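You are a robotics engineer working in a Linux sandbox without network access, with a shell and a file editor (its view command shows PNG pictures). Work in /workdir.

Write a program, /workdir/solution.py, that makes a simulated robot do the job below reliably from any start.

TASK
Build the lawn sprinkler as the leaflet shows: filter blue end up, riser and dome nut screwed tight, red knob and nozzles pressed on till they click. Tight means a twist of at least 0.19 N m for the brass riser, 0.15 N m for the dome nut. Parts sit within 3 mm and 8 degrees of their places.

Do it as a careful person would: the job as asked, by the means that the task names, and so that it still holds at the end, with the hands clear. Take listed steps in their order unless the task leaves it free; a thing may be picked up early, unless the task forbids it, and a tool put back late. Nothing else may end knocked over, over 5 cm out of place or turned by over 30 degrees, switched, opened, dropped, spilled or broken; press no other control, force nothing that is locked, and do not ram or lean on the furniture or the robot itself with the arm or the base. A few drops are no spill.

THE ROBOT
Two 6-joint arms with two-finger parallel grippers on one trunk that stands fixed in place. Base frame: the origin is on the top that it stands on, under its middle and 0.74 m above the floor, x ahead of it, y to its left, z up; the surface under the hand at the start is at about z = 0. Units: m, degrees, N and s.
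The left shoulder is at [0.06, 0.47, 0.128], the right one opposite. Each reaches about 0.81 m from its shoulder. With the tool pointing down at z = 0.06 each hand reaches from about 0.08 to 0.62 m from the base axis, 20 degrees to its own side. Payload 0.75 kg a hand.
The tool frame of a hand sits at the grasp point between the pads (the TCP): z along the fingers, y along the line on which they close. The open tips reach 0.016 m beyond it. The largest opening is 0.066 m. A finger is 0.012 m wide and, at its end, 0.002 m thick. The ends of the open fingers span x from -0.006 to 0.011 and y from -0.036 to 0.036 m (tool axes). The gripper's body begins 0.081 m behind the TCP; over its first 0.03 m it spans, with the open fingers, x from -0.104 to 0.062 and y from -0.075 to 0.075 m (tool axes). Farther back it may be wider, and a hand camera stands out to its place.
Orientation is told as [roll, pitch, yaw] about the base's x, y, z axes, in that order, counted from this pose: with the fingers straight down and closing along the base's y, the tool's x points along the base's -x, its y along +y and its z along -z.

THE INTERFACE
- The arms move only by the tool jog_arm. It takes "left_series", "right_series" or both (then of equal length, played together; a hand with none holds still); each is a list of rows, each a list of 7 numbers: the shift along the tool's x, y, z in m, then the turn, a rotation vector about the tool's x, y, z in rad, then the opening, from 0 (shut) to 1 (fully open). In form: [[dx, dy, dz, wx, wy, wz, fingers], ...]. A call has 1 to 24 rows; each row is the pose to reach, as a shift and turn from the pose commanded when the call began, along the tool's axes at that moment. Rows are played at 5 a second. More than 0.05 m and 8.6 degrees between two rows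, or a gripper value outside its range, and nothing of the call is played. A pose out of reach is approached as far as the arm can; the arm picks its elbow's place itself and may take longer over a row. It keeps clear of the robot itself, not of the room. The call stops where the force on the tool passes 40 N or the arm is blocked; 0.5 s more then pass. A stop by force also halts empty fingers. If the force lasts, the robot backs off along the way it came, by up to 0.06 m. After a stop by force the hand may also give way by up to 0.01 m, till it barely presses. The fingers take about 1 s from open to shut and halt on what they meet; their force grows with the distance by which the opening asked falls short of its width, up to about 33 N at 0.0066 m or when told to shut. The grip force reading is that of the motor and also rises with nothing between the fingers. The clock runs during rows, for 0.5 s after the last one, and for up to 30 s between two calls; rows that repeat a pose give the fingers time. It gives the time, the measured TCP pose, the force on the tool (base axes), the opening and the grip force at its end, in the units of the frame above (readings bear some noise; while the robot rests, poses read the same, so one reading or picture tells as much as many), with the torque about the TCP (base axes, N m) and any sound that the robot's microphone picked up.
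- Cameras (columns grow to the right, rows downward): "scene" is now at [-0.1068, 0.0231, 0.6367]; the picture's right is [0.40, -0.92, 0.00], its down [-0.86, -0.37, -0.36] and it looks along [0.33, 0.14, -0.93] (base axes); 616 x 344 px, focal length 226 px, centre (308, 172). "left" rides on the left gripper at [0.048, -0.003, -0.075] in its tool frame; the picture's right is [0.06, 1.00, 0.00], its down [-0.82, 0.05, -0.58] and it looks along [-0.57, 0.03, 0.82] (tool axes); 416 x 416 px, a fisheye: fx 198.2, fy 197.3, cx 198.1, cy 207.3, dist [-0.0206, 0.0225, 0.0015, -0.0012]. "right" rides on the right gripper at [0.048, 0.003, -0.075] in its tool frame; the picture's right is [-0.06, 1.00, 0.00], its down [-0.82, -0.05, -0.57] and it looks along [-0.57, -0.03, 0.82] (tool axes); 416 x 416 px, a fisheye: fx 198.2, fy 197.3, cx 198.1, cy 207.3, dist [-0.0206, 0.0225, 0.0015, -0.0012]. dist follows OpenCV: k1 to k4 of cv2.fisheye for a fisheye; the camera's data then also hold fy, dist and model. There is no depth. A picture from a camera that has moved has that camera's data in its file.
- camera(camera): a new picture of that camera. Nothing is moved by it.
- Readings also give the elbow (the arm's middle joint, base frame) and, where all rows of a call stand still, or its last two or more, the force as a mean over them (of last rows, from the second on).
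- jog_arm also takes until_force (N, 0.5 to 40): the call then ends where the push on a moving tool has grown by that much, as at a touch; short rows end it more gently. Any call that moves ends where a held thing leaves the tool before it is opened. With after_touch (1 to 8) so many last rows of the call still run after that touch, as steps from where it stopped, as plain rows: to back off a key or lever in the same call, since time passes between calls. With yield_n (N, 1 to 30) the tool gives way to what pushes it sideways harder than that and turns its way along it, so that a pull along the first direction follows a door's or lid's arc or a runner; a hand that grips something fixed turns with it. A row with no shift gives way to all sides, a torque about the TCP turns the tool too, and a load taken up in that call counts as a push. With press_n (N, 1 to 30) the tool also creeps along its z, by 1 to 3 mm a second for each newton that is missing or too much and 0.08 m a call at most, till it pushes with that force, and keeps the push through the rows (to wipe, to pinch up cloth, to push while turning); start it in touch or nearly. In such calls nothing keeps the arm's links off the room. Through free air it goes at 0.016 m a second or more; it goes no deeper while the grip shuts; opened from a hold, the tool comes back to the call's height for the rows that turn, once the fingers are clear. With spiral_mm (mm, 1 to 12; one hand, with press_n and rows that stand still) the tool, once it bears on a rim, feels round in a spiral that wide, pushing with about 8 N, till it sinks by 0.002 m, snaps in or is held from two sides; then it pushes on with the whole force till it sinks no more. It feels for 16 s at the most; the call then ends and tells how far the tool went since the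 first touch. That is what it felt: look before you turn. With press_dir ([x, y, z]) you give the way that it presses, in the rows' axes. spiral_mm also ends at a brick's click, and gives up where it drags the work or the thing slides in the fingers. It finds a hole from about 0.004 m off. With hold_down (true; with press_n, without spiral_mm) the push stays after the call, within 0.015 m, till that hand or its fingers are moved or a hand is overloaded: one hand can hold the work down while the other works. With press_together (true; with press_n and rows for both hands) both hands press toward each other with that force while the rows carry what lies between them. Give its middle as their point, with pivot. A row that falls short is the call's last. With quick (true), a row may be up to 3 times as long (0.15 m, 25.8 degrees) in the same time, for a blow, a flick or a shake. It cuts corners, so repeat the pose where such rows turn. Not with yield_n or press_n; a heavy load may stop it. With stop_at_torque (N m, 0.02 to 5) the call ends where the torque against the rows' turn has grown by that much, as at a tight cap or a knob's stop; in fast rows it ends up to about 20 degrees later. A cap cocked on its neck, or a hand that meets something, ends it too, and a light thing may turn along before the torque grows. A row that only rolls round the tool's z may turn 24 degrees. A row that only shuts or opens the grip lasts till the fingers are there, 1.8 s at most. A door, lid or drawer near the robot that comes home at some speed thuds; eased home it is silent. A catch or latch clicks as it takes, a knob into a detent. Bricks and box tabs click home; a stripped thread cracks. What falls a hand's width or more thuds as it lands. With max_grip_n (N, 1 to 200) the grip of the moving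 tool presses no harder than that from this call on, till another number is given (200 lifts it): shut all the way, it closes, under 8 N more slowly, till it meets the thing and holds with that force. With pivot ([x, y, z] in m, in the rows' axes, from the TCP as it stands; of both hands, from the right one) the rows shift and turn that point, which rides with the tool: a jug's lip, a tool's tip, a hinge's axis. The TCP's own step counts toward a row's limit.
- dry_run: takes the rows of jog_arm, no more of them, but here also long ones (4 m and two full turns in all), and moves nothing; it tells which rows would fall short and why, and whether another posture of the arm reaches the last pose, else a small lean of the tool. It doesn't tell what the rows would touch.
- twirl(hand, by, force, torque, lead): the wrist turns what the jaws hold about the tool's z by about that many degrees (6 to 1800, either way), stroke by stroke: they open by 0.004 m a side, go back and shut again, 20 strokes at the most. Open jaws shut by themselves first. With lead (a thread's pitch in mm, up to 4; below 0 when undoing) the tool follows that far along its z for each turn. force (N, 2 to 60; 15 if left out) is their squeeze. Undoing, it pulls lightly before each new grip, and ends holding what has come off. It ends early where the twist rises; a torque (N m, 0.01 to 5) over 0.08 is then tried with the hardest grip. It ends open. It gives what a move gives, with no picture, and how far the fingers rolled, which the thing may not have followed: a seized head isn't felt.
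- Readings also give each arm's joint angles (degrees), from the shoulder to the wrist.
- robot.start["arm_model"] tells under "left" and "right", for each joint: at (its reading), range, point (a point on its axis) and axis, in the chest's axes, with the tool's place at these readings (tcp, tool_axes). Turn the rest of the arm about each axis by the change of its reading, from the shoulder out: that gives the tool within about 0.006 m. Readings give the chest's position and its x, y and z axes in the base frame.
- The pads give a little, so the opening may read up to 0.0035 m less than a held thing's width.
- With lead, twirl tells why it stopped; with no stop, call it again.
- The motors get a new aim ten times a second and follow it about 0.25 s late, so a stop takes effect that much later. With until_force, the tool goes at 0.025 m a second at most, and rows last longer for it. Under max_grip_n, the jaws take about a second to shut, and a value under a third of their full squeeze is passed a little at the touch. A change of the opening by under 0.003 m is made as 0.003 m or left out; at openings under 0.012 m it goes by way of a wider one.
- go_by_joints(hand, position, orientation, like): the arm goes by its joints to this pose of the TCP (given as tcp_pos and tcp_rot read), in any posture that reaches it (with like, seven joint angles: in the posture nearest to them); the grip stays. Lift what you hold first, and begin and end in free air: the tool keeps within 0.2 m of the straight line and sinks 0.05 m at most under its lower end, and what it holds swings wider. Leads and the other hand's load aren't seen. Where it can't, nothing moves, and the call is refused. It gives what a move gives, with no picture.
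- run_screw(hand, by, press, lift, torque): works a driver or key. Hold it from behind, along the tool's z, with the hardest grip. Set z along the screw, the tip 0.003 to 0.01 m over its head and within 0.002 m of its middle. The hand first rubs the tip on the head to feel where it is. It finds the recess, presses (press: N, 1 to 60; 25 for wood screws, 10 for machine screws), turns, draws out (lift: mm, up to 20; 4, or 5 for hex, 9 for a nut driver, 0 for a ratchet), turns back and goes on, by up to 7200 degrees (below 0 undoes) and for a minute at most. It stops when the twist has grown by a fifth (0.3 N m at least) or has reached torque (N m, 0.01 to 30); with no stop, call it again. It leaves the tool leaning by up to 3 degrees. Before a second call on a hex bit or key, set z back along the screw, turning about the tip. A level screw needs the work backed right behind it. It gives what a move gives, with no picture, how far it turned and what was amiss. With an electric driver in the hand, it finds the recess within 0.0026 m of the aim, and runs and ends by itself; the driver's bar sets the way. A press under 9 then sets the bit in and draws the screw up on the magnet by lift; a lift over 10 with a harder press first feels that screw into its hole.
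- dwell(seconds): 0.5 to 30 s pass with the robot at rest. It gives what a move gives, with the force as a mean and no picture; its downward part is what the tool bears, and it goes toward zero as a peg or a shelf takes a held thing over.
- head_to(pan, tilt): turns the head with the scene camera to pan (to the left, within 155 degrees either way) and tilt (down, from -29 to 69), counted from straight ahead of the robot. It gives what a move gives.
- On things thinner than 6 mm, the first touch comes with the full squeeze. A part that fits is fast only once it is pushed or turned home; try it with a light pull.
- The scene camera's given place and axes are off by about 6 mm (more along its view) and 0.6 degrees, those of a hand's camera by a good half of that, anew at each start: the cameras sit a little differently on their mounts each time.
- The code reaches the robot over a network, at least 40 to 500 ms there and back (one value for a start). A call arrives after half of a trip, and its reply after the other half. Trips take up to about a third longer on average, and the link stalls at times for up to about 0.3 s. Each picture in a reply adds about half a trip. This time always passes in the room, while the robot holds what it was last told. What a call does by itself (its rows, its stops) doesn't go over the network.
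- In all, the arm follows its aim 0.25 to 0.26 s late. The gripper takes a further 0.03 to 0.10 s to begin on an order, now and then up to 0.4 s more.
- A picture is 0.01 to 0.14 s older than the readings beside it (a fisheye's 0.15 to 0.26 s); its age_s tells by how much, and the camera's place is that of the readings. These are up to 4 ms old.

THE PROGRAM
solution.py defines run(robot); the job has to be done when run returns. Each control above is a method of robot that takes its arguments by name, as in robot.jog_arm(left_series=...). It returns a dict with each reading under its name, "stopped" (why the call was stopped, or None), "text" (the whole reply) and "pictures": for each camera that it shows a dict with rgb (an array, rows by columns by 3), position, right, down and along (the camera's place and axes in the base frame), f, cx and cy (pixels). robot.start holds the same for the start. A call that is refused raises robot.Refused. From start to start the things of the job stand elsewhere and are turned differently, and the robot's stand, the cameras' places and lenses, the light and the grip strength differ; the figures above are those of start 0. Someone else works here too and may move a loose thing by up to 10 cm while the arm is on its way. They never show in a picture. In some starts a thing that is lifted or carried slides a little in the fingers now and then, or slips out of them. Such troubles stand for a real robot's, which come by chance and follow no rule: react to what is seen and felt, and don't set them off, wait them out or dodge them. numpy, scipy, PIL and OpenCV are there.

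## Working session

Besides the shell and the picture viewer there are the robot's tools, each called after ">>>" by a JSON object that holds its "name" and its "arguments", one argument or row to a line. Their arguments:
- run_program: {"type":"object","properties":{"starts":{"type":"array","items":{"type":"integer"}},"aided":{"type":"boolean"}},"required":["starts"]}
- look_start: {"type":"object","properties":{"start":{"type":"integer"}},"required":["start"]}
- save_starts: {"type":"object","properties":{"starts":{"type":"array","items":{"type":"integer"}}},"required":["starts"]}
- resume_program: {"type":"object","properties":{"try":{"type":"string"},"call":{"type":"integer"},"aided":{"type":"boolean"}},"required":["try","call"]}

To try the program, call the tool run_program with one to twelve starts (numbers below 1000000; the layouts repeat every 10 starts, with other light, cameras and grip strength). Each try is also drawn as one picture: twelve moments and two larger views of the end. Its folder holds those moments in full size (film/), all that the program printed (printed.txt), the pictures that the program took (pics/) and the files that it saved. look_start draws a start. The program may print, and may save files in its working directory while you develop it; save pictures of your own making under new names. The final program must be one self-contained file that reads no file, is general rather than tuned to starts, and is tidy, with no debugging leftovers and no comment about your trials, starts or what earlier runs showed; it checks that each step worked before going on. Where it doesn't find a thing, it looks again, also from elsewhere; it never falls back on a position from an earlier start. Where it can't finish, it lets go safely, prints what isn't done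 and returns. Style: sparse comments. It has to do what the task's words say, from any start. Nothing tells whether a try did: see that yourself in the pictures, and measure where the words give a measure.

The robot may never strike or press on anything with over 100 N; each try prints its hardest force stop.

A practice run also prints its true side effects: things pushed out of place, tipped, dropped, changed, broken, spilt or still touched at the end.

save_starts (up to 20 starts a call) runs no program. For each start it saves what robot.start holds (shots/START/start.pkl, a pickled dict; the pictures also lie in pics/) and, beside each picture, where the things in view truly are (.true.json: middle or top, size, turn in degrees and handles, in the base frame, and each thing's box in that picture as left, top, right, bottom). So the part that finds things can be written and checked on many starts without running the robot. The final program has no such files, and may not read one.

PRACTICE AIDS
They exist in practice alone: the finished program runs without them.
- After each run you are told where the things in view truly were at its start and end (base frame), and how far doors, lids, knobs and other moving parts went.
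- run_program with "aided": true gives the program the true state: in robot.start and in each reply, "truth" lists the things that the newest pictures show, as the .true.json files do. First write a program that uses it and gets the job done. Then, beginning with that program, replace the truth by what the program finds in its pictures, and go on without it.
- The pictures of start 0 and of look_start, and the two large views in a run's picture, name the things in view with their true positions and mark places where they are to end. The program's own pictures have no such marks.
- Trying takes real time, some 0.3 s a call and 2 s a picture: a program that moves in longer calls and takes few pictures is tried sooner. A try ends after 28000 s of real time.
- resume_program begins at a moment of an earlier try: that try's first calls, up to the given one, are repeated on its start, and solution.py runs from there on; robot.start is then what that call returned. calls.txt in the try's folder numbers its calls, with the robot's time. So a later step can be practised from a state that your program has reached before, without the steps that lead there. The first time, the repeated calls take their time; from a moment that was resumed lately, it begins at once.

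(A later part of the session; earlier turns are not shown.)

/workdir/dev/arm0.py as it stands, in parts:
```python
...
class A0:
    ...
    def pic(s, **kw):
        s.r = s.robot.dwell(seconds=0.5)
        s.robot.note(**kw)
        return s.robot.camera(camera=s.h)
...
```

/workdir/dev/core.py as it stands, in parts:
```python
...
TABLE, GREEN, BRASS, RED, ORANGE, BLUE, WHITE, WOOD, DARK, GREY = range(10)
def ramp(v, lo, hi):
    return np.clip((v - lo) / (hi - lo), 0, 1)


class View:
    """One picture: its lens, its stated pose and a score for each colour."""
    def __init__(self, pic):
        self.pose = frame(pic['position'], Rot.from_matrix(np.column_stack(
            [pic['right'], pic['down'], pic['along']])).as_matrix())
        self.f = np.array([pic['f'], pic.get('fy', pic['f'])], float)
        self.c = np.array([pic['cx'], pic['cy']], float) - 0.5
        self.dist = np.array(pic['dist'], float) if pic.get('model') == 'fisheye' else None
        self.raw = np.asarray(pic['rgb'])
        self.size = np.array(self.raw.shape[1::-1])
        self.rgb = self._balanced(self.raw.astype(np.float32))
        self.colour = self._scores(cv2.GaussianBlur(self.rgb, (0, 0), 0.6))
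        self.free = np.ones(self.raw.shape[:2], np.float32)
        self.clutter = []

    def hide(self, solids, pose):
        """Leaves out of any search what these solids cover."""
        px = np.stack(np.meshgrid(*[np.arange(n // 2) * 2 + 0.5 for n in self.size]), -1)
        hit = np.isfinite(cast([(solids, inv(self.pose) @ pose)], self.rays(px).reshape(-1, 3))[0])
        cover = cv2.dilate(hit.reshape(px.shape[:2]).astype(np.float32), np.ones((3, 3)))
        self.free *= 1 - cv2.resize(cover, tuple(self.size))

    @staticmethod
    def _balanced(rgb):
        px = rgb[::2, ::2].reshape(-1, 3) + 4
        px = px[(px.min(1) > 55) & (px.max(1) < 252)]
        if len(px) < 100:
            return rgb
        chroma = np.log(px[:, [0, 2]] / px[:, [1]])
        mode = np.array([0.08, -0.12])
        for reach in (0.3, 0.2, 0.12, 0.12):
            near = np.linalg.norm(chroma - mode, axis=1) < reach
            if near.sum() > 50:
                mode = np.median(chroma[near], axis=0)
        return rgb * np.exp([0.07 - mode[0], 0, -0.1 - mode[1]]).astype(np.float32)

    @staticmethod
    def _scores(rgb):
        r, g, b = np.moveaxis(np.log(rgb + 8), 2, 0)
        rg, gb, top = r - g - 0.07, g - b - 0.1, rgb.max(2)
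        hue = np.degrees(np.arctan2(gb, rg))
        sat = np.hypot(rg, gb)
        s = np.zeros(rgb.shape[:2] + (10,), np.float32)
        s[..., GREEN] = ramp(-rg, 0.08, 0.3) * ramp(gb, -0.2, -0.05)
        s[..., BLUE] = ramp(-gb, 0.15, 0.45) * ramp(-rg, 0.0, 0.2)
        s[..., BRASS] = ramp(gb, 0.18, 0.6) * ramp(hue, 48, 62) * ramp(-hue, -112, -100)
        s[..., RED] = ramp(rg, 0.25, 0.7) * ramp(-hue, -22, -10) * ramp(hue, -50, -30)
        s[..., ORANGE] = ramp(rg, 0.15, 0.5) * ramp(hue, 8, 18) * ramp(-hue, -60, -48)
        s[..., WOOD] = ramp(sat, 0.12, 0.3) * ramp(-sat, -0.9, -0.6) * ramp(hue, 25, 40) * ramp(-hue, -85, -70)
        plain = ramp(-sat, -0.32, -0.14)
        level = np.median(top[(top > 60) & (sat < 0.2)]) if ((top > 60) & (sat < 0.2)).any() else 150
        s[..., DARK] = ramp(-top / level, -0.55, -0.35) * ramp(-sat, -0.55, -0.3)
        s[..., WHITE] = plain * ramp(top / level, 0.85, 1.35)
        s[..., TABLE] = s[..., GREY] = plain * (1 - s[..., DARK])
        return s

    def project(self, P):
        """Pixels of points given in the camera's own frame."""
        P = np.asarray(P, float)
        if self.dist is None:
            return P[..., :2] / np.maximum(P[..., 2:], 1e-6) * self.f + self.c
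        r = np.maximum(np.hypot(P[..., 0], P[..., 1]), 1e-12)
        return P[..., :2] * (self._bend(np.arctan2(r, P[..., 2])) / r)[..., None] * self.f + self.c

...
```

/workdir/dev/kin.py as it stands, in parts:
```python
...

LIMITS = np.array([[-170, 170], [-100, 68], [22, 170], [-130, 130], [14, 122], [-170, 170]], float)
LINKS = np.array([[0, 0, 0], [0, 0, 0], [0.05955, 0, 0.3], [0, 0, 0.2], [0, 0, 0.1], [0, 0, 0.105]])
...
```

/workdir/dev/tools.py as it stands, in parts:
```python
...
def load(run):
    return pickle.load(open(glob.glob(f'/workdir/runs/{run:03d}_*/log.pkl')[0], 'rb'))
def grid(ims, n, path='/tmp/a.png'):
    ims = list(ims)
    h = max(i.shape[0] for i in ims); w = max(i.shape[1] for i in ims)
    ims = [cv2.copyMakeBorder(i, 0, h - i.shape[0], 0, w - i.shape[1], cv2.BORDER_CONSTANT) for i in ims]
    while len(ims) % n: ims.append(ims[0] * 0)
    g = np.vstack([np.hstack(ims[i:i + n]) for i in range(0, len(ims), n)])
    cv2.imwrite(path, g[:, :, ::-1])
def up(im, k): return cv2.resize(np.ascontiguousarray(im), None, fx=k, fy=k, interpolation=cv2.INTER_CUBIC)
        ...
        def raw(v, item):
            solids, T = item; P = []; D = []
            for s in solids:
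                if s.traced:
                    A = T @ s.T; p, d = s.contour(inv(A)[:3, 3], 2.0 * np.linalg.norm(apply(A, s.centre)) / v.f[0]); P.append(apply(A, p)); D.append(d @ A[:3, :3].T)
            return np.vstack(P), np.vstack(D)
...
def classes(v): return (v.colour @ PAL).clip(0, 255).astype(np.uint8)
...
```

```bash
cd /workdir; cat dev/sight.py; cat dev/tools.py; cat dev/log0.py; cat dev/arm0.py; cat /tmp/t5.py
```

```text
# ---------------------------------------------------------------- finding and measuring

def spread_out(points, spots):
    """Points of a thing for each of many (x, y, heading) places."""
    a = np.radians(spots[:, 2:])
    c, s = np.cos(a), np.sin(a)
    return np.stack([spots[:, :1] + c * points[:, 0] - s * points[:, 1],
                     spots[:, 1:2] + s * points[:, 0] + c * points[:, 1], points[:, 2] + 0 * a], -1)


def tint(views, points, colour, past_dark=True):
    """Mean score of a colour over each row of points, and the share of them that was in sight."""
    total = seen = share = 0
    for view in views:
        P = apply(inv(view.pose), points)
        px = view.project(P)
        weight = view.inside(px) * (P[..., 2] > 0.01) * view.sample(view.free, px)
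        score = view.sample(view.colour[..., colour], px)
        if past_dark:
            weight = weight * np.maximum(score, 1 - view.sample(view.colour[..., DARK], px))
        total, seen = total + (weight * score).sum(-1), seen + weight.sum(-1)
        share = np.maximum(share, weight.mean(-1))
    return total / np.maximum(seen, 1e-6), share


def likeness(views, marks, spots):
    total = 0
    for k, (colour, inner, outer) in enumerate(marks):
        inside, share = tint(views, spread_out(inner, spots), colour)
        outside = tint(views, spread_out(outer, spots), colour)[0]
        total = total + (inside - outside) * ramp(share, 0.15, 0.8) * (0.25 if k else 1)
    return total / (0.75 + 0.25 * len(marks))


def climb(score, spot, steps, rounds=4):
    moves = np.array(np.meshgrid(*[(0, -1, 1) if s else (0,) for s in steps])).reshape(3, -1).T * steps
    for _ in range(rounds):
        values = score(spot + moves)
        spot, moves = spot + moves[values.argmax()], moves * 0.62
    return values.max(), spot


def place_of(spot):
    return frame([spot[0], spot[1], 0], turn(Z, spot[2]))


def scan(views, kind, centre, radius, allowed=None, count=4):
    """Likely poses of a kind of thing on the table around a point, as (score, pose), best first."""
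    found = []
    for stance in kind.stances:
        line = np.arange(-radius, radius, stance.cell)
        spots = np.stack(np.meshgrid(centre[0] + line, centre[1] + line, [0.0]), -1).reshape(-1, 3)
        spots = spots[np.linalg.norm(spots[:, :2] - centre[:2], axis=1) <= radius]
        hint = tint(views, spread_out(stance.core, spots), stance.marks[0][0], False)[0]
        spots = spots[np.argsort(-hint)[:min(1500, (hint > 0.15).sum())]]
        if allowed and len(spots):
            spots = spots[allowed(spots * [1, 1, 0])]
        if not len(spots):
            continue
        step = 15 if kind.bulk[:, 3].max() + np.ptp(kind.bulk[:, :3]) > 0.05 else 30
        spots = np.vstack([spots + [0, 0, a] for a in np.arange(0, max(stance.period, 1), step)])
        score = partial(likeness, views, stance.marks)
        values = score(spots)
        for _ in range(count):
            k = values.argmax()
            if values[k] < 0.1:
                break
            value, spot = climb(score, spots[k], np.array([stance.cell, stance.cell, step * bool(stance.period)]) / 2)
            found.append((value, place_of(spot) @ stance.pose))
            values[np.linalg.norm(spots[:, :2] - spots[k, :2], axis=1) < 0.015] = 0
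    return sorted(found, key=lambda f: -f[0])


def find_leaflet(views):
    """Pose of the leaflet by its green drawings, or None."""
    a = np.radians(np.arange(0, 360, 45))

    def rings(grow, add):
        u = DRAWINGS[:, :1] + (DRAWINGS[:, 2:3] * grow + add) * np.cos(a)
        v = DRAWINGS[:, 1:2] + (DRAWINGS[:, 3:] * grow + add) * np.sin(a)
        return np.stack([0.095 - v * 0.5, u, v * 0.866], -1).reshape(-1, 3)

    inner, outer = rings(0.6, 0), rings(1, 0.012)
    score = partial(likeness, views, [(GREEN, inner, outer)])
    spots = []
    for view in views:
        _, _, stats, middles = cv2.connectedComponentsWithStats((view.colour[..., GREEN] > 0.5).astype(np.uint8))
        blobs = [k for k in np.argsort(-stats[:, 4])[1:16] if stats[k, 4] > 8]
        for ray in view.rays(middles[blobs]) @ view.pose[:3, :3].T:
            for mark in inner.reshape(-1, len(a), 3).mean(1)[[0, 2, 6, 7]]:
                if ray[2] < -0.2:
                    p = view.pose[:3, 3] + ray * (mark[2] - view.pose[2, 3]) / ray[2]
                    spots += [(*(p - about('z', yaw) @ mark)[:2], yaw) for yaw in range(0, 360, 4)]
    if not spots:
        return None
    spots = np.array(spots)
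    spots = spots[((views[0].pose[:2, 3] - spots[:, :2]) * heading(spots[:, 2])[:2].T).sum(1) > -0.35]
    value, spot = max((climb(score, s, np.array([0.008, 0.008, 2]), 6) for s in spots[np.argsort(-score(spots))[:8]]),
                      key=lambda f: f[0])
    return (value, place_of(spot)) if value > 0.1 else None


Fit = namedtuple('Fit', 'pose quality count information')


def fit(views, solids, pose, spread, axes=np.eye(3), pivot=(0, 0, 0), reaches=(6, 3, 2, 2)):
    """Moves a model till its outline lies on the pictures' edges.

    `spread` tells how far it may be off along and about `axes`, in mm and degrees."""
    centre = apply(pose, pivot)
    prior = 1 / np.maximum(np.r_[np.array(spread[:3]) * MM, np.radians(spread[3:])], 1e-6) ** 2
    x, now = np.zeros(6), pose
    for reach in reaches:
        J, offset, match = [], [], []
        for view in views:
            P, px, normal, colour = outline(view, [(solids, inv(view.pose) @ now)] + view.clutter, 0)
            if len(P):
                o, m = find_edges(view, px, normal, colour, reach)
                g = np.stack([((view.project(P + 1e-5 * e) - px) * normal).sum(1) / 1e-5
                              for e in axes.T @ view.pose[:3, :3]], 1)
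                lever = (apply(view.pose, P) - apply(now, pivot)) @ axes
                J.append(np.hstack([g, np.cross(lever, g)]))
                offset.append(o)
                match.append(m)
        if sum(map(len, J)) < 6:
            return Fit(pose, 0.0, 0, np.zeros((6, 6)))
        J, offset, match = np.vstack(J), np.concatenate(offset), np.concatenate(match)
        trust = ramp(match, 0.08, 0.4) * min(1, 40 * len(views) / len(J)) / 0.35 ** 2
        step = np.zeros(6)
        for k in range(8):
            weight = trust / (1 + ((J @ step - offset) / max(0.45, reach / (1.5 + k))) ** 2)
            H = J.T @ (J * weight[:, None])
            step = np.linalg.solve(H + np.diag(prior), J.T @ (weight * offset) - prior * x)
        x = x + step
        R = Rot.from_rotvec(axes @ x[3:]).as_matrix()
        now = frame(centre + axes @ x[:3] + R @ (pose[:3, 3] - centre), R @ pose[:3, :3])
    good = (match > 0.1) / (1 + ((J @ step - offset) / 1.0) ** 4)
    return Fit(now, float(good.mean()), len(J), H)
import numpy as np, cv2, pickle, glob, json
from scipy.spatial.transform import Rotation as Rot
from scipy.optimize import least_squares
def load(run):
    return pickle.load(open(glob.glob(f'/workdir/runs/{run:03d}_*/log.pkl')[0], 'rb'))
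def grid(ims, n, path='/tmp/a.png'):
    ims = list(ims)
    h = max(i.shape[0] for i in ims); w = max(i.shape[1] for i in ims)
    ims = [cv2.copyMakeBorder(i, 0, h - i.shape[0], 0, w - i.shape[1], cv2.BORDER_CONSTANT) for i in ims]
    while len(ims) % n: ims.append(ims[0] * 0)
    g = np.vstack([np.hstack(ims[i:i + n]) for i in range(0, len(ims), n)])
    cv2.imwrite(path, g[:, :, ::-1])
def up(im, k): return cv2.resize(np.ascontiguousarray(im), None, fx=k, fy=k, interpolation=cv2.INTER_CUBIC)
from core import *
def draw(view, items, k=4, box=None, idx=None, reach=None, flip=True, all_edges=False):
    im = up(view.raw, k)
    for i in (range(len(items)) if idx is None else idx):
        if not any(s.traced for s in items[i][0]): continue
        P, px, nrm, col = outline(view, items, i)
        for q in px: cv2.circle(im, tuple(np.round(((q + 0.5) * k - 0.5) * 16).astype(int)), 14, (255, 0, 255), -1, cv2.LINE_AA, 4)
        if reach and len(px):
            off, w = find_edges(view, px, nrm, col, reach)
            for q, ww in zip(px + off[:, None] * nrm, w):
                if ww > 0.15: cv2.circle(im, tuple(np.round(((q + 0.5) * k - 0.5) * 16).astype(int)), 10, (0, 255, 255), -1, cv2.LINE_AA, 4)
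    if box: im = im[box[1] * k:box[3] * k, box[0] * k:box[2] * k]
    return im[::-1, ::-1] if flip else im
def devfit(views, make, x0, reaches=(12, 8, 5, 3, 2, 2), prior=None, scale=None, verbose=False):
    """make(x) -> for each view a list of items. Geometry may depend on x: residual = distance of edge points to new outline."""
    from scipy.spatial import cKDTree
    x = np.array(x0, float)
    for reach in reaches:
        obs = []
        for v, items in zip(views, make(x)):
            for i in range(len(items)):
                if not any(s.traced for s in items[i][0]): continue
                P, px, nrm, col = outline(v, items, i)
                if len(px) == 0: continue
                off, w = find_edges(v, px, nrm, col, reach)
                ok = w > 0.15
                obs.append((views.index(v), i, px[ok], nrm[ok], off[ok], w[ok], P[ok], items[i]))
        def raw(v, item):
            solids, T = item; P = []; D = []
            for s in solids:
                if s.traced:
                    A = T @ s.T; p, d = s.contour(inv(A)[:3, 3], 2.0 * np.linalg.norm(apply(A, s.centre)) / v.f[0]); P.append(apply(A, p)); D.append(d @ A[:3, :3].T)
            return np.vstack(P), np.vstack(D)
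        def res(y):
            M = make(y); out = []
            for vi, i, px, nrm, off, w, P0, _ in obs:
                P, D = raw(views[vi], M[vi][i])
                j = cKDTree(P).query(P0)[1]
                Q = P[j] + D[j] * ((P0 - P[j]) * D[j]).sum(1, keepdims=True)
                out.append(((views[vi].project(Q) - px) * nrm).sum(1) - off)
            return np.concatenate(out)
        r0 = res(x); W = np.concatenate([o[5] for o in obs])
        J = np.column_stack([np.clip((res(x + np.eye(len(x))[k] * 0.02) - r0) / 0.02, -8, 8) for k in range(len(x))])
        dx = np.zeros(len(x)); pw = np.full(len(x), 1e-3) if prior is None else 1 / np.array(prior, float) ** 2
        for it in range(8):
            r = r0 + J @ dx; c = max(0.35, reach / (2 + 2 * it))
            w = W / (1 + (r / c) ** 2)
            H = J.T @ (J * w[:, None]) / 0.5 + np.diag(pw)
            dx = -np.linalg.solve(H, J.T @ (w * r0) / 0.5 + pw * (x - x0))
        x = x + dx
        if verbose: print(reach, len(r), np.median(np.abs(r)).round(3))
    return x, np.sqrt(np.diag(np.linalg.inv(H))), np.median(np.abs(r))
def mt(x): return frame(np.array(x[:3]) * MM, Rot.from_rotvec(np.radians(x[3:6])).as_matrix())
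np.set_printoptions(precision=2, suppress=True, linewidth=180)
for _f in ('kin','parts','sight'): exec(open(f'/workdir/dev/{_f}.py').read())
CH = {'left': Chain([0.06, 0.47, 0.128], -1), 'right': Chain([0.06, -0.47, 0.128], 1)}
PAL = np.array([[0,0,0],[0,255,0],[255,255,0],[255,0,0],[255,130,0],[0,80,255],[255,255,255],[150,60,160],[30,30,70],[0,0,0]], float)
def classes(v): return (v.colour @ PAL).clip(0, 255).astype(np.uint8)
def start(s): return pickle.load(open(f'/workdir/shots/{s}/start.pkl', 'rb'))
class Log:
    def __init__(s, robot):
        s._r = robot; s.start = robot.start; s.Refused = robot.Refused; s.log = [('start', {}, robot.start)]
    def __getattr__(s, n):
        f = getattr(s._r, n)
        def g(**kw):
            r = f(**kw); s.log.append((n, kw, r)); return r
        return g
    def note(s, **kw): s.log.append(('note', kw, {}))
    def save(s): pickle.dump(s.log, open('log.pkl', 'wb'))
import pickle
def rpy(R): return [float(v) for v in Rot.from_matrix(R @ DOWN).as_euler('xyz', degrees=True)]
CH = {'left': Chain([0.06, 0.47, 0.128], -1), 'right': Chain([0.06, -0.47, 0.128], 1)}
class A0:
    def __init__(s, robot, h, off):
        s.robot, s.h, s.ch, s.off, s.g = robot, h, CH[h], np.array(off), 1.0
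        s.qc = read_joints(robot.start, h)
    def gbj(s, q):
        T = s.ch.fk(q)
        s.r = s.robot.go_by_joints(hand=s.h, position=[float(v) for v in T[:3, 3]], orientation=rpy(T[:3, :3]), like=[float(v) for v in np.insert(q, 2, 0)])
        s.qc = np.array(q, float)
    def to(s, T):
        q = s.ch.ik(T, np.zeros(6))
        if q is None: print('no ik'); return False
        try: s.gbj(q - s.off + [0, -0.8, -0.4, 0, 0, 0])
        except s.robot.Refused as e: print('refused', e); return False
        return True
    def grip(s, g):
        s.g = g
        s.r = s.robot.jog_arm(**{s.h + '_series': [[0, 0, 0, 0, 0, 0, g]] * 2})
    def pic(s, **kw):
        s.r = s.robot.dwell(seconds=0.5)
        s.robot.note(**kw)
        return s.robot.camera(camera=s.h)
def run(robot):
    np.set_printoptions(precision=2, suppress=True, linewidth=180)
    robot = Log(robot)
    try: body(robot)
    finally: robot.save()
import sys,time,os; sys.path.insert(0,'dev')
from tools import *
NAMES={'foot':FOOT,'rotor':ROTOR,'riser':RISER,'nut':NUT,'knob':KNOB,'filter':FILTER,'nozzle':NOZZLE,'board':BOARD,'bush':BUSH}
for s in sorted(map(int,os.listdir('shots'))):
    if not os.path.exists(f'shots/{s}/start.pkl'): continue
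    st=pickle.load(open(f'shots/{s}/start.pkl','rb')); tr=json.load(open(f'shots/{s}/pics/000_scene.true.json'))['things']
    t0=time.time(); v=View(st['pictures']['scene']); L=find_leaflet([v]); out=f'{s}:'
    t=[x for x in tr if x['name']=='leaflet']
    if L:
        v.hide(LEAFLET,L[1]); out+=f' leaf {L[0]:.2f}'
        out+=f' e{np.linalg.norm(L[1][:2,3]-t[0]["centre"][:2])*1000:.0f},{wrap(bearing(L[1][:3,0])+90-t[0]["yaw"]):.0f}' if t else f' {L[1][:2,3]}'
    else: out+=' noleaf'
    taken=[]
    for n,k in NAMES.items():
        T=[x for x in tr if x['name'].endswith(n)]
        def allowed(p):
            ok=np.ones(len(p),bool)
            for c,r in taken: ok&=np.linalg.norm(p[:,:2]-c[:2],axis=1)>r
            return ok
        F=scan([v],k,np.array([0.3,0]),0.62,allowed,count=5); got=[]
        for val,P in F:
            if all(np.linalg.norm(apply(P,k.middle)[:2]-apply(Q,k.middle)[:2])>0.02 for _,Q in got): got.append((val,P))
        N={'nozzle':3,'bush':2}.get(n,1); out+=f' | {n[:3]}'
        for val,P in got[:N]:
            c=apply(P,k.middle); e=min([np.linalg.norm(c[:2]-x['centre'][:2]) for x in T]+[0.999])*1000
            out+=f' {val:.2f}'+('' if e<{'foot':35,'rotor':30,'riser':25}.get(n,18) else f'!{e:.0f}')
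            if n!='board':
                for b in k.bulk: taken.append((apply(P,b[:3]),b[3]+0.006))
            if n=='foot': taken.append((apply(P,[0.11,0,0]),0.028))
        if len(got)>N: out+=f' ({got[N][0]:.2f})'
    print(out,f'{time.time()-t0:.1f}s')
```

View /workdir/start0/pics/000_scene.png

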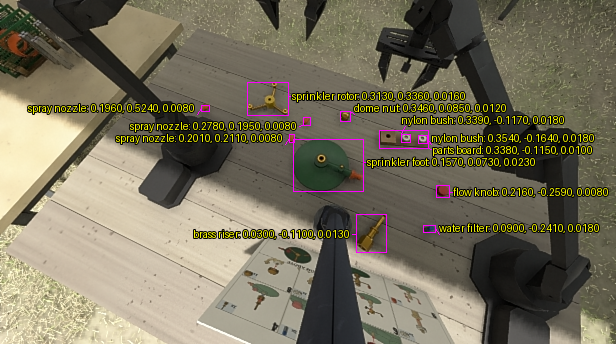

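```bash
cd /workdir; ls start0 start0/pics; ls runs/010_start16; cat dev/e7.py | head -80; python3 -c "
import json
t=json.load(open('shots/10/pics/000_scene.true.json'))
print(t.keys())
for x in t['things']: print(x)
"
```

```text
start0:
pics

start0/pics:
000_left.json
000_left.png
000_right.json
000_right.png
000_scene.json
000_scene.png
calls.txt
film
film.png
log.pkl
pics
printed.txt
solution.py
def body(robot):
    A = {h: A0(robot, h, np.zeros(6)) for h in CH}
    for a in A.values(): a.gbj(np.array([0, -30, 100, 0, 90, 0.]))
    for h, a in A.items():
        T0 = a.ch.fk(a.qc)
        for q23 in ((-30, 100, 90), (-60, 120, 60), (0, 110, 70), (-10, 60, 90), (-20, 140, 60), (20, 80, 80), (-80, 140, 90)):
            for sgn in (1, -1):
                Q = [[0, q23[0], q23[1], 0, q23[2], 0]] + [[sgn * k, q23[0], q23[1], 0, q23[2], 0] for k in (20, 40, 60, 70, 74, 76, 78, 80, 84, 88, 92, 96, 100, 110, 120, 140)]
                rows = [[*map(float, D[:3, 3]), *map(float, rotvec(D[:3, :3])), 1] for D in [inv(T0) @ a.ch.fk(np.array(q, float)) for q in Q]]
                print(h, q23, sgn, robot.dry_run(**{h + '_series': rows})['text'][20:200])
    a = A['right']
    for q1 in (76, 80, 90, 100):
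        try:
            a.gbj(np.array([q1, -30, 120, 0, 90, 0.])); print(q1, a.r['right_joint angles'])
        except robot.Refused as e: print(q1, e)
dict_keys(['time_s', 'things'])
{'name': 'sprinkler foot', 'centre': [0.157, 0.073, 0.023], 'size': [0.212, 0.17, 0.046], 'yaw': -90.0, 'tilt': 0, 'foot_top_z': [0.0, 0.046], 'box': [248, 133, 336, 198]}
{'name': 'water filter', 'centre': [0.09, -0.241, 0.018], 'size': [0.013, 0.013, 0.036], 'yaw': -89.0, 'tilt': 0, 'foot_top_z': [0.0, 0.036], 'box': [421, 199, 432, 209]}
{'name': 'nylon bush', 'centre': [0.354, -0.164, 0.018], 'size': [0.024, 0.024, 0.008], 'yaw': 108.0, 'tilt': 0, 'foot_top_z': [0.014, 0.022], 'box': [387, 98, 397, 108]}
{'name': 'nylon bush', 'centre': [0.339, -0.117, 0.018], 'size': [0.024, 0.024, 0.008], 'yaw': 108.0, 'tilt': 0, 'foot_top_z': [0.014, 0.022], 'box': [369, 101, 379, 111]}
{'name': 'sprinkler rotor', 'centre': [0.313, 0.336, 0.016], 'size': [0.134, 0.118, 0.032], 'yaw': -76.0, 'tilt': 0, 'foot_top_z': [0.0, 0.032], 'box': [171, 78, 225, 120]}
{'name': 'brass riser', 'centre': [0.03, -0.11, 0.013], 'size': [0.032, 0.037, 0.113], 'yaw': -17.0, 'tilt': 96, 'foot_top_z': [-0.008, 0.035], 'box': [350, 202, 375, 252]}
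{'name': 'spray nozzle', 'centre': [0.278, 0.195, 0.008], 'size': [0.016, 0.016, 0.021], 'yaw': -6.0, 'tilt': 90, 'foot_top_z': [0.0, 0.016], 'box': [248, 112, 255, 121]}
{'name': 'spray nozzle', 'centre': [0.196, 0.524, 0.008], 'size': [0.016, 0.016, 0.021], 'yaw': 153.0, 'tilt': 90, 'foot_top_z': [0.0, 0.016], 'box': [110, 128, 121, 137]}
{'name': 'spray nozzle', 'centre': [0.201, 0.211, 0.008], 'size': [0.016, 0.016, 0.021], 'yaw': 16.0, 'tilt': 90, 'foot_top_z': [0.0, 0.016], 'box': [235, 137, 242, 147]}
{'name': 'dome nut', 'centre': [0.346, 0.085, 0.012], 'size': [0.028, 0.028, 0.023], 'yaw': -105.0, 'tilt': 0, 'foot_top_z': [0.0, 0.023], 'box': [291, 93, 302, 105]}
{'name': 'flow knob', 'centre': [0.216, -0.259, 0.008], 'size': [0.03, 0.03, 0.016], 'yaw': -132.0, 'tilt': 0, 'foot_top_z': [0.0, 0.016], 'box': [422, 150, 437, 163]}
{'name': 'parts board', 'centre': [0.338, -0.115, 0.01], 'size': [0.15, 0.044, 0.02], 'yaw': 108.0, 'tilt': 0, 'foot_top_z': [0.0, 0.02], 'box': [342, 97, 401, 122]}
```

```bash
cd /workdir; ls -la /tmp/*.pkl /tmp/*.py | head -40; cat dev/e4.py | head -70; python3 -c "
import pickle,sys
sys.path.insert(0,'dev')
from tools import *
L=load(9)
for e in L[5:7]: print(e[0], e[2]['text'][:900]); print([k for k in e[2]])
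"
```

```text
-rw-r--r-- 1 agent agent     38902 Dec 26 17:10 /tmp/B.pkl
-rw-r--r-- 1 agent agent 685378041 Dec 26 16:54 /tmp/D7.pkl
-rw-r--r-- 1 agent agent 685378075 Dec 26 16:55 /tmp/D7b.pkl
-rw-r--r-- 1 agent agent 284703529 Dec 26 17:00 /tmp/V17.pkl
-rw-r--r-- 1 agent agent      1063 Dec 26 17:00 /tmp/t.py
-rw-r--r-- 1 agent agent      2554 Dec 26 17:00 /tmp/t2.py
-rw-r--r-- 1 agent agent      2308 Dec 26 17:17 /tmp/t3.py
-rw-r--r-- 1 agent agent      1833 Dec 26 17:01 /tmp/t4.py
-rw-r--r-- 1 agent agent      1814 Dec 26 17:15 /tmp/t5.py
import pickle
def run(robot):
    robot = Log(robot)
    try: body(robot)
    finally: robot.save()
def rpy(R): return [float(v) for v in Rot.from_matrix(R @ DOWN).as_euler('xyz', degrees=True)]
def body(robot):
    np.set_printoptions(precision=2, suppress=True, linewidth=180)
    CH = {'left': Chain([0.06, 0.47, 0.128], -1), 'right': Chain([0.06, -0.47, 0.128], 1)}
    f = [t for t in robot.start['truth'] if 'foot' in t['name']][0]
    c = np.array(f['centre']) * [1, 1, 0] - 0.021 * heading(f['yaw'])
    rng = np.random.default_rng(1)
    def gbj(h, q):
        T = CH[h].fk(q)
        r = robot.go_by_joints(hand=h, position=[float(v) for v in T[:3, 3]], orientation=rpy(T[:3, :3]), like=[float(v) for v in np.insert(q, 2, 0)])
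        robot.note(h=h, qc=q)
        return r
    park = np.array([0, -20, 100, 0, 90, 0.])
    gbj('right', park); gbj('left', park)
    for h in ('left', 'right'):
        ch = CH[h]; n = 0; qprev = park
        while n < 36:
            p = c + np.r_[rng.uniform(-0.14, 0.14, 2), rng.uniform(0.08, 0.2)]
            R = turn(heading(rng.uniform(0, 360)), rng.uniform(0, 50)) @ turn(Z, rng.uniform(0, 360)) @ DOWN
            T = frame(p, R); q = ch.ik(T)
            if q is None or (q < LIMITS[:, 0] + 8).any() or (q > LIMITS[:, 1] - 8).any() or abs(q[3]) > 80 or q[4] < 20: continue
            cam = apply(T, [0.048, 0, -0.075]); d = R.T @ (c - cam)
            if angle(d, [-0.1, 0, 1]) > 22 or np.linalg.norm(d) > 0.3: continue
            if min(np.hypot(*apply(T, [0, 0, -k])[:2]) for k in (0, 0.1, 0.2)) < 0.2: continue
            try:
                r = gbj(h, q)
            except robot.Refused as e:
                print('refused', e); continue
            n += 1
            qr = ch.ik(read_pose(r, h), q)
            r2 = robot.dwell(seconds=0.5)
            print(h, r['time_s'], r['stopped'], np.sign(q - qprev), q - qr, q - ch.ik(read_pose(r2, h), q))
            qprev = q
            robot.camera(camera=h)
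        gbj(h, park)
    print(r['text'])
go_by_joints time_s: 91.8
left_tcp_pos: [0.3082, 0.5136, 0.328]
left_tcp_rot: [-0.2, -19.1, 10.0]
left_wrist_force: [-0.1, -0.4, -0.5]
left_moment: [-0.01, -0.01, 0.0]
left_finger_gap: 0.066
left_grasp_force: 0.1
left_joint angles: [-10.2, -29.7, 0.0, 100.5, 0.3, 90.2, -0.2]
left_elbow: [-0.035, 0.4529, 0.418]
right_tcp_pos: [0.4023, -0.2002, 0.045]
right_tcp_rot: [0.1, -0.8, 39.6]
right_wrist_force: [1.6, -0.1, 0.5]
right_moment: [-0.01, 0.05, -0.06]
right_finger_gap: 0.0
right_grasp_force: 20.5
right_joint angles: [38.2, 21.9, 0.0, 95.7, 0.1, 61.6, -1.5]
right_elbow: [0.1919, -0.3661, 0.3841]
chest position: [0.0001, 0.0, 0.1281]
chest axes: [[1.0, 0.0, 0.0], [0.0, 1.0, 0.0], [0.0, 0.0, 1.0]]
head pan, tilt: [7.8, 65.2]
['stopped', 'text', 'time_s', 'left_tcp_pos', 'left_tcp_rot', 'left_wrist_force', 'left_moment', 'left_finger_gap', 'left_grasp_force', 'left_joint angles', 'left_elbow', 'right_tcp_pos', 'right_tcp_rot', 'right_wrist_force', 'right_moment', 'right_finger_gap', 'right_grasp_force', 'right_joint angles', 'right_elbow', 'chest position', 'chest axes', 'head pan, tilt', 'truth', 'pictures']
jog_arm time_s: 93.0
left_tcp_pos: [0.3082, 0.5136, 0.328]
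left_tcp_rot: [-0.2, -19.1, 10.0]
left_wrist_force: [0.0, -0.3, 0.3]
left_moment: [-0.02, 0.04, 0.01]
left_finger_gap: 0.066
left_grasp_force: 0.1
left_joint angles: [-10.2, -29.7, 0.0, 100.5, 0.3, 90.2, -0.2]
left_elbow: [-0.035, 0.4529, 0.418]
right_tcp_pos: [0.4023, -0.1999, 0.0417]
right_tcp_rot: [0.1, -0.8, 39.6]
right_wrist_force: [0.9, 0.1, 1.7]
right_moment: [-0.01, 0.01, -0.02]
right_finger_gap: 0.0
right_grasp_force: 20.0
right_joint angles: [38.2, 22.3, 0.0, 95.9, 0.1, 61.1, -1.5]
right_elbow: [0.193, -0.3661, 0.3827]
right joints allow a turn about the tool's z of: [170.0, -170.0]
chest position: [0.0001, 0.0, 0.1281]
chest axes: [[1.0, 0.0, 0.0], [0.0, 1.0, 0.0], [0.0, 0.0, 1.0]]
head pan, tilt: [7.8, 65.2]
['stopped', 'text', 'time_s', 'left_tcp_pos', 'left_tcp_rot', 'left_wrist_force', 'left_moment', 'left_finger_gap', 'left_grasp_force', 'left_joint angles', 'left_elbow', 'right_tcp_pos', 'right_tcp_rot', 'right_wrist_force', 'right_moment', 'right_finger_gap', 'right_grasp_force', 'right_joint angles', 'right_elbow', "right joints allow a turn about the tool's z of", 'chest position', 'chest axes', 'head pan, tilt', 'truth', 'pictures']
```

```bash
cd /workdir; python3 - <<'E'
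import re
s=open('dev/core.py').read()
a=s.index("    @staticmethod\n    def _balanced"); b=s.index("    def project(self, P):")
s=s[:a]+'''    @staticmethod
    def _scores(rgb):
        r, g, b = np.moveaxis(0.65 * np.log((rgb + 8) / (285 - rgb)), 2, 0)
        top = rgb.max(2)
        sample = np.stack([r - g, g - b], -1)[(rgb.min(2) > 55) & (top < 245)][::5]
        neutral = np.array([0.09, 0.19])
        for reach in (0.25, 0.18, 0.1, 0.1):
            near = np.linalg.norm(sample - neutral, axis=1) < reach
            if near.sum() > 50:
                neutral = np.median(sample[near], axis=0)
        rg, gb = r - g - neutral[0], g - b - neutral[1]
        hue, sat = np.degrees(np.arctan2(gb, rg)), np.hypot(rg, gb)
        s = np.zeros(rgb.shape[:2] + (10,), np.float32)
        s[..., GREEN] = ramp(-rg, 0.08, 0.3) * ramp(gb, -0.2, -0.05)
        s[..., BLUE] = ramp(-gb, 0.18, 0.45) * ramp(-rg, 0.02, 0.2)
        s[..., BRASS] = ramp(gb, 0.17, 0.55) * ramp(hue, 46, 58) * ramp(-hue, -108, -96)
        s[..., RED] = ramp(rg, 0.25, 0.7) * ramp(-hue, -15, -6) * ramp(hue, -50, -30)
        s[..., ORANGE] = ramp(rg, 0.18, 0.55) * ramp(hue, 4, 13) * ramp(-hue, -52, -40)
        s[..., WOOD] = ramp(sat, 0.07, 0.18) * ramp(-sat, -0.7, -0.45) * ramp(hue, 15, 30) * ramp(-hue, -80, -62)
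        plain = ramp(-sat, -0.36, -0.16)
        lit = top[(top > 60) & (sat < 0.2)]
        level = top / (np.median(lit) if len(lit) else 150)
        s[..., DARK] = ramp(-level, -0.55, -0.35) * ramp(-sat, -0.55, -0.3)
        s[..., WHITE] = plain * np.maximum(0.5 + 1.5 * np.log(level + 0.01), 0)
        s[..., TABLE] = s[..., GREY] = plain * (1 - s[..., DARK])
        return s

'''+s[b:]
s=s.replace("""        self.raw = np.asarray(pic['rgb'])
        self.size = np.array(self.raw.shape[1::-1])
        self.rgb = self._balanced(self.raw.astype(np.float32))
""","""        self.rgb = np.asarray(pic['rgb'], np.float32)
        self.size = np.array(self.rgb.shape[1::-1])
""").replace("np.ones(self.raw.shape[:2], np.float32)","np.ones(self.rgb.shape[:2], np.float32)")
open('dev/core.py','w').write(s)
s=open('dev/tools.py').read()
s=s.replace("im = up(view.raw, k)","im = up(view.rgb.astype(np.uint8), k)")
open('dev/tools.py','w').write(s)
s=open('dev/kin.py').read()
s=s.replace("[[-170, 170], [-100, 68]","[[-63, 75], [-100, 68]")
open('dev/kin.py','w').write(s)
E
cat /tmp/t4.py | head -30; python3 - <<'E'
import sys; sys.path.insert(0,'/workdir/dev')
from tools import *
L=load(8)
print(len(L))
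for i,e in enumerate(L):
    if e[0]=='note': print(i,{k:(v if not hasattr(v,'shape') else '.') for k,v in e[1].items()},end='; ')
E
```

```text
import sys; sys.path.insert(0,'dev')
from tools import *
V=pickle.load(open('/tmp/V17.pkl','rb'))
for v in V: v.colour=v.colour.astype(np.float32)
T=lambda t:[v for v in V if v.tag==t]
ims=[]
def go(name,views,model,g0,poses,pr=1.5,half=45,k=5,gp=2,ppr=None):
    n=len(g0)
    def make(x):
        m=model(x[:n]); return [[(m,inv(v.pose)@P@mt(x[n+6*i:n+6*i+6]))] for i,(v,P) in enumerate(zip(views,poses))]
    x0=np.r_[g0,np.zeros(6*len(views))]
    ppr=ppr or [pr,pr,0.4,.2,.2,3]
    x,s,e=devfit(views,make,x0,reaches=(8,5,3),prior=[0.01]*n+ppr*len(views))
    x,s,e=devfit(views,make,x,reaches=(3,3,2,2),prior=list(np.ones(n)*gp)+ppr*len(views))
    print(name,x[:n],s[:n],round(e,2),x[n:])
    for v,it in zip(views,make(x)):
        c=v.project(apply(it[0][1],[0,0,0.01])).astype(int); ims.append(draw(v,it,k,(c[0]-half,c[1]-half,c[0]+half,c[1]+half)))

def lying(p,yaw,L): return frame(p,turn(Z,yaw)@turn(X,90))@frame([0,0,-L/2])
noz=lambda g:[Lathe([(0,0,ORANGE),(g[0],0,ORANGE),(g[0],g[1],ORANGE),(g[2],g[3],ORANGE),(0,g[3],ORANGE)])]
go('noz',T('nozzle'),noz,[8,15,4.5,21],[lying([.219,.138,.008],-140-90,.021)]*2+[lying([.203,.298,.008],24-90,.021)],ppr=[2,.4,2,.2,6,.2],half=30,k=7)
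def rotor(g):
    hr,hh,ri,R,az,ar,cr,c0,c1,pr,ph,vr=g
    out=[Lathe([(0,0,BRASS),(hr,0,BRASS),(hr,hh,BRASS),(ri,hh,DARK),(ri,1,DARK),(0,1,DARK)])]
    for a in (0,120,240):
        e=heading(a)
        out.append(Lathe([(ar,10,BRASS),(ar,R-4,BRASS)],(0,0,az),e))
        out.append(Lathe([(0,az,BRASS),(vr,az,BRASS),(vr,c0,BRASS),(cr,c0,BRASS),(cr,c1,BRASS),(pr,c1,BRASS),(pr,ph,BRASS),(0,ph,BRASS)],e*R))
    return out
import sys
152
6 {'tag': 'finger', 'g': 1}; 10 {'tag': 'finger', 'g': 0.8}; 14 {'tag': 'finger', 'g': 0.6}; 18 {'tag': 'finger', 'g': 0.4}; 22 {'tag': 'finger', 'g': 0.2}; 26 {'tag': 'finger', 'g': 0}; 32 {'tag': 'finger', 'g': 1}; 36 {'tag': 'finger', 'g': 0.8}; 40 {'tag': 'finger', 'g': 0.6}; 44 {'tag': 'finger', 'g': 0.4}; 48 {'tag': 'finger', 'g': 0.2}; 52 {'tag': 'finger', 'g': 0}; 59 {'tag': 'hand', 'yaw': -90}; 63 {'tag': 'hand', 'yaw': -90}; 68 {'tag': 'hand', 'yaw': 0}; 72 {'tag': 'hand', 'yaw': 0}; 77 {'tag': 'hand', 'yaw': 90}; 81 {'tag': 'hand', 'yaw': 90}; 89 {'tag': 'knob'}; 95 {'tag': 'nut'}; 101 {'tag': 'foot'}; 107 {'tag': 'stem'}; 113 {'tag': 'nozzle'}; 119 {'tag': 'nozzle'}; 125 {'tag': 'nozzle'}; 131 {'tag': 'rotor'}; 137 {'tag': 'rotor'}; 143 {'tag': 'filter'}; 149 {'tag': 'bush'}; 
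```

```bash
cd /workdir; python3 - <<'E'
import sys; sys.path.insert(0,'/workdir/dev')
from tools import *
L=load(8)
P=[list(e[2]['pictures'].values())[0] for e in L if e[0]=='camera']
print(len(P))
ims=[]
for p in P[-11:]:
    v=View(p); v.colour[...,WHITE]=np.clip(v.colour[...,WHITE]-0.5,0,1)
    ims.append(np.hstack([v.rgb.astype(np.uint8)[60:330,60:330],classes(v)[60:330,60:330]]))
grid(ims,3)
E
python3 /tmp/t5.py 2>&1 | cut -c1-230
```

```text
29
0: leaf 0.31 [-0.17 -0.08] | foo 0.77 | rot 0.57 (0.50) | ris 0.77!44 (0.69) | nut 0.86 (0.68) | kno 0.92 | fil 0.97!22 | noz 0.91 0.89 0.89 | boa 0.47!22 (0.38) | bus 0.33!553 0.30!581 (0.14) 2.7s
3: leaf 0.41 e11,0 | foo 0.73 | rot 0.88 (0.37) | ris 0.74 (0.51) | nut 0.91 (0.48) | kno 0.93 | fil 0.89!43 (0.80) | noz 0.99 0.94 0.93 (0.29) | boa 0.57 (0.52) | bus 0.78!469 0.56!512 (0.54) 3.2s
4: leaf 0.17 [1.08 0.69] | foo 0.77 | rot 0.41 (0.37) | ris 0.64 (0.55) | nut 0.90 (0.66) | kno 0.96 | fil 0.89 | noz 0.91 0.75!395 0.13!720 | boa 0.77 (0.66) | bus 1.10 1.08!535 (1.07) 3.0s
5: leaf 0.53 e4,0 | foo 0.80 | rot 0.87 (0.37) | ris 0.72 (0.51) | nut 0.64!20 (0.50) | kno 0.94 (0.42) | fil 0.97 | noz 0.98 0.98 0.97 | boa 0.61!23 (0.46) | bus 0.76 0.70 (0.51) 2.8s
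7: leaf 0.46 [-0.15 -0.06] | foo 0.79 | rot 0.59 (0.44) | ris 0.68!32 (0.65) | nut 0.88 (0.52) | kno 0.86 | fil 0.95 | noz 0.94 0.91 0.86 (0.56) | boa 0.66 (0.57) | bus 0.79 0.30!924 (0.26) 2.5s
8: leaf 0.18 [0.24 0.05] | foo 0.39!51 (0.36) | rot 0.67 (0.35) | ris 0.67 (0.52) | nut 0.92 (0.56) | kno 0.97 | fil 0.99!19 (0.14) | noz 0.82 0.69!277 0.65!208 (0.48) | boa 0.74!410 (0.65) | bus 1.18 1.18 (0.67) 2.9s
9: leaf 0.59 e2,0 | foo 0.78 | rot 0.48 (0.45) | ris 0.78 (0.65) | nut 0.82 (0.62) | kno 0.95 (0.11) | fil 0.74!23 (0.63) | noz 0.93 0.76 | boa 0.50!235 (0.49) | bus 0.46!238 0.42!654 (0.39) 2.7s
10: leaf 0.48 [-0.17 -0.07] | foo 0.86 | rot 0.75 (0.52) | ris 0.87!47 (0.76) | nut 0.97 (0.71) | kno 0.97 | fil 0.98!20 (0.59) | noz 0.98 0.97 0.94 | boa 0.61!429 (0.61) | bus 0.33!482 0.31!572 (0.24) 3.4s
11: leaf 0.15 e204,101 | foo 0.16 (0.15) | rot 0.51 (0.32) | ris 0.50!280 (0.50) | nut 0.61!356 (0.50) | kno 0.95 (0.41) | fil 0.91!22 (0.80) | noz 0.90 0.21!560 0.17!548 (0.17) | boa 0.59!617 (0.57) | bus 1.00 0.77!368 (0.77) 3.2
12: leaf 0.44 e4,1 | foo 0.84 | rot 0.80 (0.41) | ris 0.78 (0.60) | nut 0.87 (0.66) | kno 0.89 | fil 0.81!29 (0.73) | noz 0.98 0.93 0.90 | boa 0.64!752 (0.55) | bus 0.76!679 0.60!726 (0.56) 3.5s
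13: leaf 0.32 e6,0 | foo 0.81 | rot 0.90 (0.40) | ris 0.79 (0.51) | nut 0.93 (0.51) | kno 0.94 (0.45) | fil 0.90!23 (0.81) | noz 0.99 0.97 0.96 | boa 0.63 (0.57) | bus 0.56 0.55 (0.42) 3.4s
14: leaf 0.15 [0.92 0.85] | foo 0.79 | rot 0.52 (0.44) | ris 0.79 (0.57) | nut 0.94 (0.64) | kno 0.96 | fil 0.92 | noz 0.93 0.86 0.84 (0.53) | boa 0.43!384 (0.41) | bus 0.74!656 0.69 (0.65) 2.7s
15: leaf 0.37 e6,-0 | foo 0.74 | rot 0.66 (0.33) | ris 0.64 (0.50) | nut 0.72 (0.39) | kno 0.88 (0.34) | fil 0.53 | noz 0.95 0.95 0.88 | boa 0.56!999 (0.55) | bus 0.52!566 0.52!646 (0.51) 2.7s
16: leaf 0.50 e6,1 | foo 0.86 | rot 0.83 (0.46) | ris 0.77 (0.51) | nut 0.92 (0.43) | kno 0.90 (0.51) | fil 0.94!22 (0.44) | noz 0.99 0.98 0.97 | boa 0.69 (0.48) | bus 0.53!871 0.40!999 (0.12) 3.2s
17: leaf 0.54 [-0.16 -0.07] | foo 0.86 | rot 0.82 (0.47) | ris 0.79 (0.69) | nut 0.94 (0.50) | kno 0.93 | fil 0.93 (0.65) | noz 0.97 0.97 0.96 (0.26) | boa 0.63 (0.54) | bus 0.91 0.83!20 (0.57) 2.6s
18: leaf 0.23 [-0.24 -0.09] | foo 0.84 | rot 0.72 (0.38) | ris 0.76 (0.54) | nut 0.95 (0.51) | kno 0.99 | fil 0.99 | noz 0.99 0.95 0.91 | boa 0.66!999 (0.55) | bus 0.82 0.81 (0.41) 2.5s
19: leaf 0.37 e14,0 | foo 0.72 (0.53) | rot 0.46!748 (0.45) | ris 0.59!698 (0.53) | nut 0.88!26 (0.72) | kno 0.94 | fil | noz 0.90 0.83!22 0.77 | boa 0.57 (0.51) | bus 0.37!510 0.36!521 (0.36) 2.9s
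20: leaf 0.45 [-0.16 -0.07] | foo 0.87 | rot 0.61 (0.48) | ris 0.84!38 (0.77) | nut 0.91 (0.71) | kno 0.95 | fil 0.96!28 (0.90) | noz 0.94 0.93 0.88 | boa 0.68 (0.55) | bus 0.22!575 0.17!588 (0.13) 2.5s
22: leaf 0.54 e1,0 | foo 0.80 | rot 0.83 (0.41) | ris 0.74 (0.59) | nut 0.90 (0.56) | kno 0.90 (0.63) | fil | noz 0.98 0.91 0.87 | boa 0.55 (0.42) | bus 0.70!466 0.63!20 (0.60) 2.4s
24: leaf 0.21 [0.97 0.79] | foo 0.83 | rot 0.48 (0.43) | ris 0.80 (0.57) | nut 0.93!20 (0.68) | kno 0.98 | fil 0.93 (0.83) | noz 0.89 0.80 0.79!84 | boa 0.65 (0.56) | bus 0.63 0.60 (0.52) 2.8s
25: leaf 0.36 e4,1 | foo 0.80 (0.57) | rot 0.83 (0.34) | ris 0.73 (0.50) | nut 0.54!587 (0.47) | kno 0.91 (0.49) | fil 0.95 | noz 0.97 0.95 0.93 | boa 0.59 (0.55) | bus 0.61 0.46!690 (0.45) 2.3s
26: leaf 0.45 e3,0 | foo 0.83 | rot 0.88 (0.51) | ris 0.79 (0.54) | nut 0.97 (0.56) | kno 0.90 | fil 0.93!19 (0.65) | noz 1.00 1.00 0.99 | boa 0.69!21 (0.49) | bus 0.58!999 0.54!999 (0.46) 3.5s
27: leaf 0.61 [-0.16 -0.07] | foo 0.87 | rot 0.81 (0.49) | ris 0.79 (0.69) | nut 0.95 (0.47) | kno 0.94 | fil 0.95!28 (0.85) | noz 0.99 0.98 0.98 (0.18) | boa 0.58!606 (0.53) | bus 0.62 0.54 (0.45) 3.6s
28: leaf 0.18 [-0.24 -0.09] | foo 0.79 | rot 0.61 (0.34) | ris 0.63 (0.51) | nut 0.85 (0.58) | kno 0.97 | fil 0.99!18 | noz 0.95 0.93 0.93 | boa 0.57!999 (0.54) | bus 0.44!383 0.43!348 (0.43) 2.6s
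29: leaf 0.45 e8,0 | foo 0.84 | rot 0.56 (0.43) | ris 0.88 (0.62) | nut 0.95 (0.69) | kno 0.99 | fil 0.90!24 (0.78) | noz 0.96 0.88 0.87 | boa 0.84 (0.67) | bus 0.91 0.90 (0.39) 2.6s
30: leaf 0.40 [-0.16 -0.07] | foo 0.79 | rot 0.62 (0.53) | ris 0.84!39 (0.77) | nut 0.90 (0.69) | kno 0.93 | fil 0.96!22 | noz 0.93 0.92 0.91 | boa 0.63 (0.56) | bus 0.70 0.59 (0.21) 2.5s
31: leaf 0.19 e147,63 | foo 0.82 (0.67) | rot 0.51 (0.42) | ris 0.72 (0.51) | nut 0.93 (0.69) | kno 0.93 | fil 0.86 (0.72) | noz 0.92 0.90 0.82 | boa 0.41!429 (0.38) | bus 0.60 0.55!550 (0.44) 2.9s
32: leaf 0.45 [ 0.19 -0.27] | foo 0.84 | rot 0.69 (0.42) | ris 0.71 (0.63) | nut 0.87 (0.55) | kno 0.89 (0.63) | fil 0.74!44 (0.67) | noz 0.96 0.91 0.89 | boa 0.52!763 (0.49) | bus 0.77!806 0.60!763 (0.54) 3.5s
33: leaf 0.13 e534,-67 | foo | rot 0.60 (0.42) | ris 0.65 (0.49) | nut 0.78 (0.47) | kno 0.77 | fil 0.43!24 (0.37) | noz 0.95 0.90 0.12!646 (0.11) | boa 0.59!549 (0.55) | bus 0.96!744 0.78!577 (0.75) 2.8s
34: leaf 0.16 [0.48 0.65] | foo 0.79 | rot 0.50 (0.42) | ris 0.74 (0.55) | nut 0.92 (0.68) | kno 0.98 | fil 0.95!37 (0.87) | noz 0.89!19 0.83 0.82!21 | boa 0.73 (0.56) | bus 0.52!627 0.50!582 (0.48) 3.1s
35: leaf 0.56 e9,-0 | foo 0.81 | rot 0.81 (0.37) | ris 0.75 (0.49) | nut 0.88 (0.60) | kno 0.93 | fil 0.95!30 (0.84) | noz 0.98 0.97 0.96 | boa 0.58!999 (0.46) | bus 0.50!704 0.48!659 (0.42) 2.5s
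36: leaf 0.38 e25,1 | foo 0.85 | rot 0.71 (0.49) | ris 0.73 (0.50) | nut 0.86 (0.38) | kno 0.87 | fil 0.92!35 (0.79) | noz 0.95 0.94 0.93 (0.11) | boa 0.66 (0.52) | bus 0.96!26 0.79!650 (0.61) 3.2s
37: leaf 0.25 [-0.14 -0.06] | foo 0.86 | rot 0.73 (0.47) | ris 0.76 (0.70) | nut 0.93!19 (0.46) | kno 0.92 | fil 0.95 | noz 0.98!18 0.97!19 0.96!23 | boa 0.56!289 (0.49) | bus 0.67 0.59!263 (0.57) 2.6s
38: leaf 0.25 [-0.23 -0.08] | foo 0.78 | rot 0.71 (0.39) | ris 0.75 (0.55) | nut 0.96 (0.55) | kno 0.99 | fil 0.99 | noz 0.98 0.96 0.94 | boa 0.67!999 (0.57) | bus 0.79 0.77 (0.23) 2.2s
39: leaf 0.42 e7,0 | foo 0.79 | rot 0.44!739 (0.41) | ris 0.65!725 (0.53) | nut 0.92 (0.72) | kno 0.97 | fil 0.83!28 (0.70) | noz 0.94 0.86!150 0.82 | boa 0.72 (0.60) | bus 0.25!526 0.19!397 (0.14) 2.7s
```

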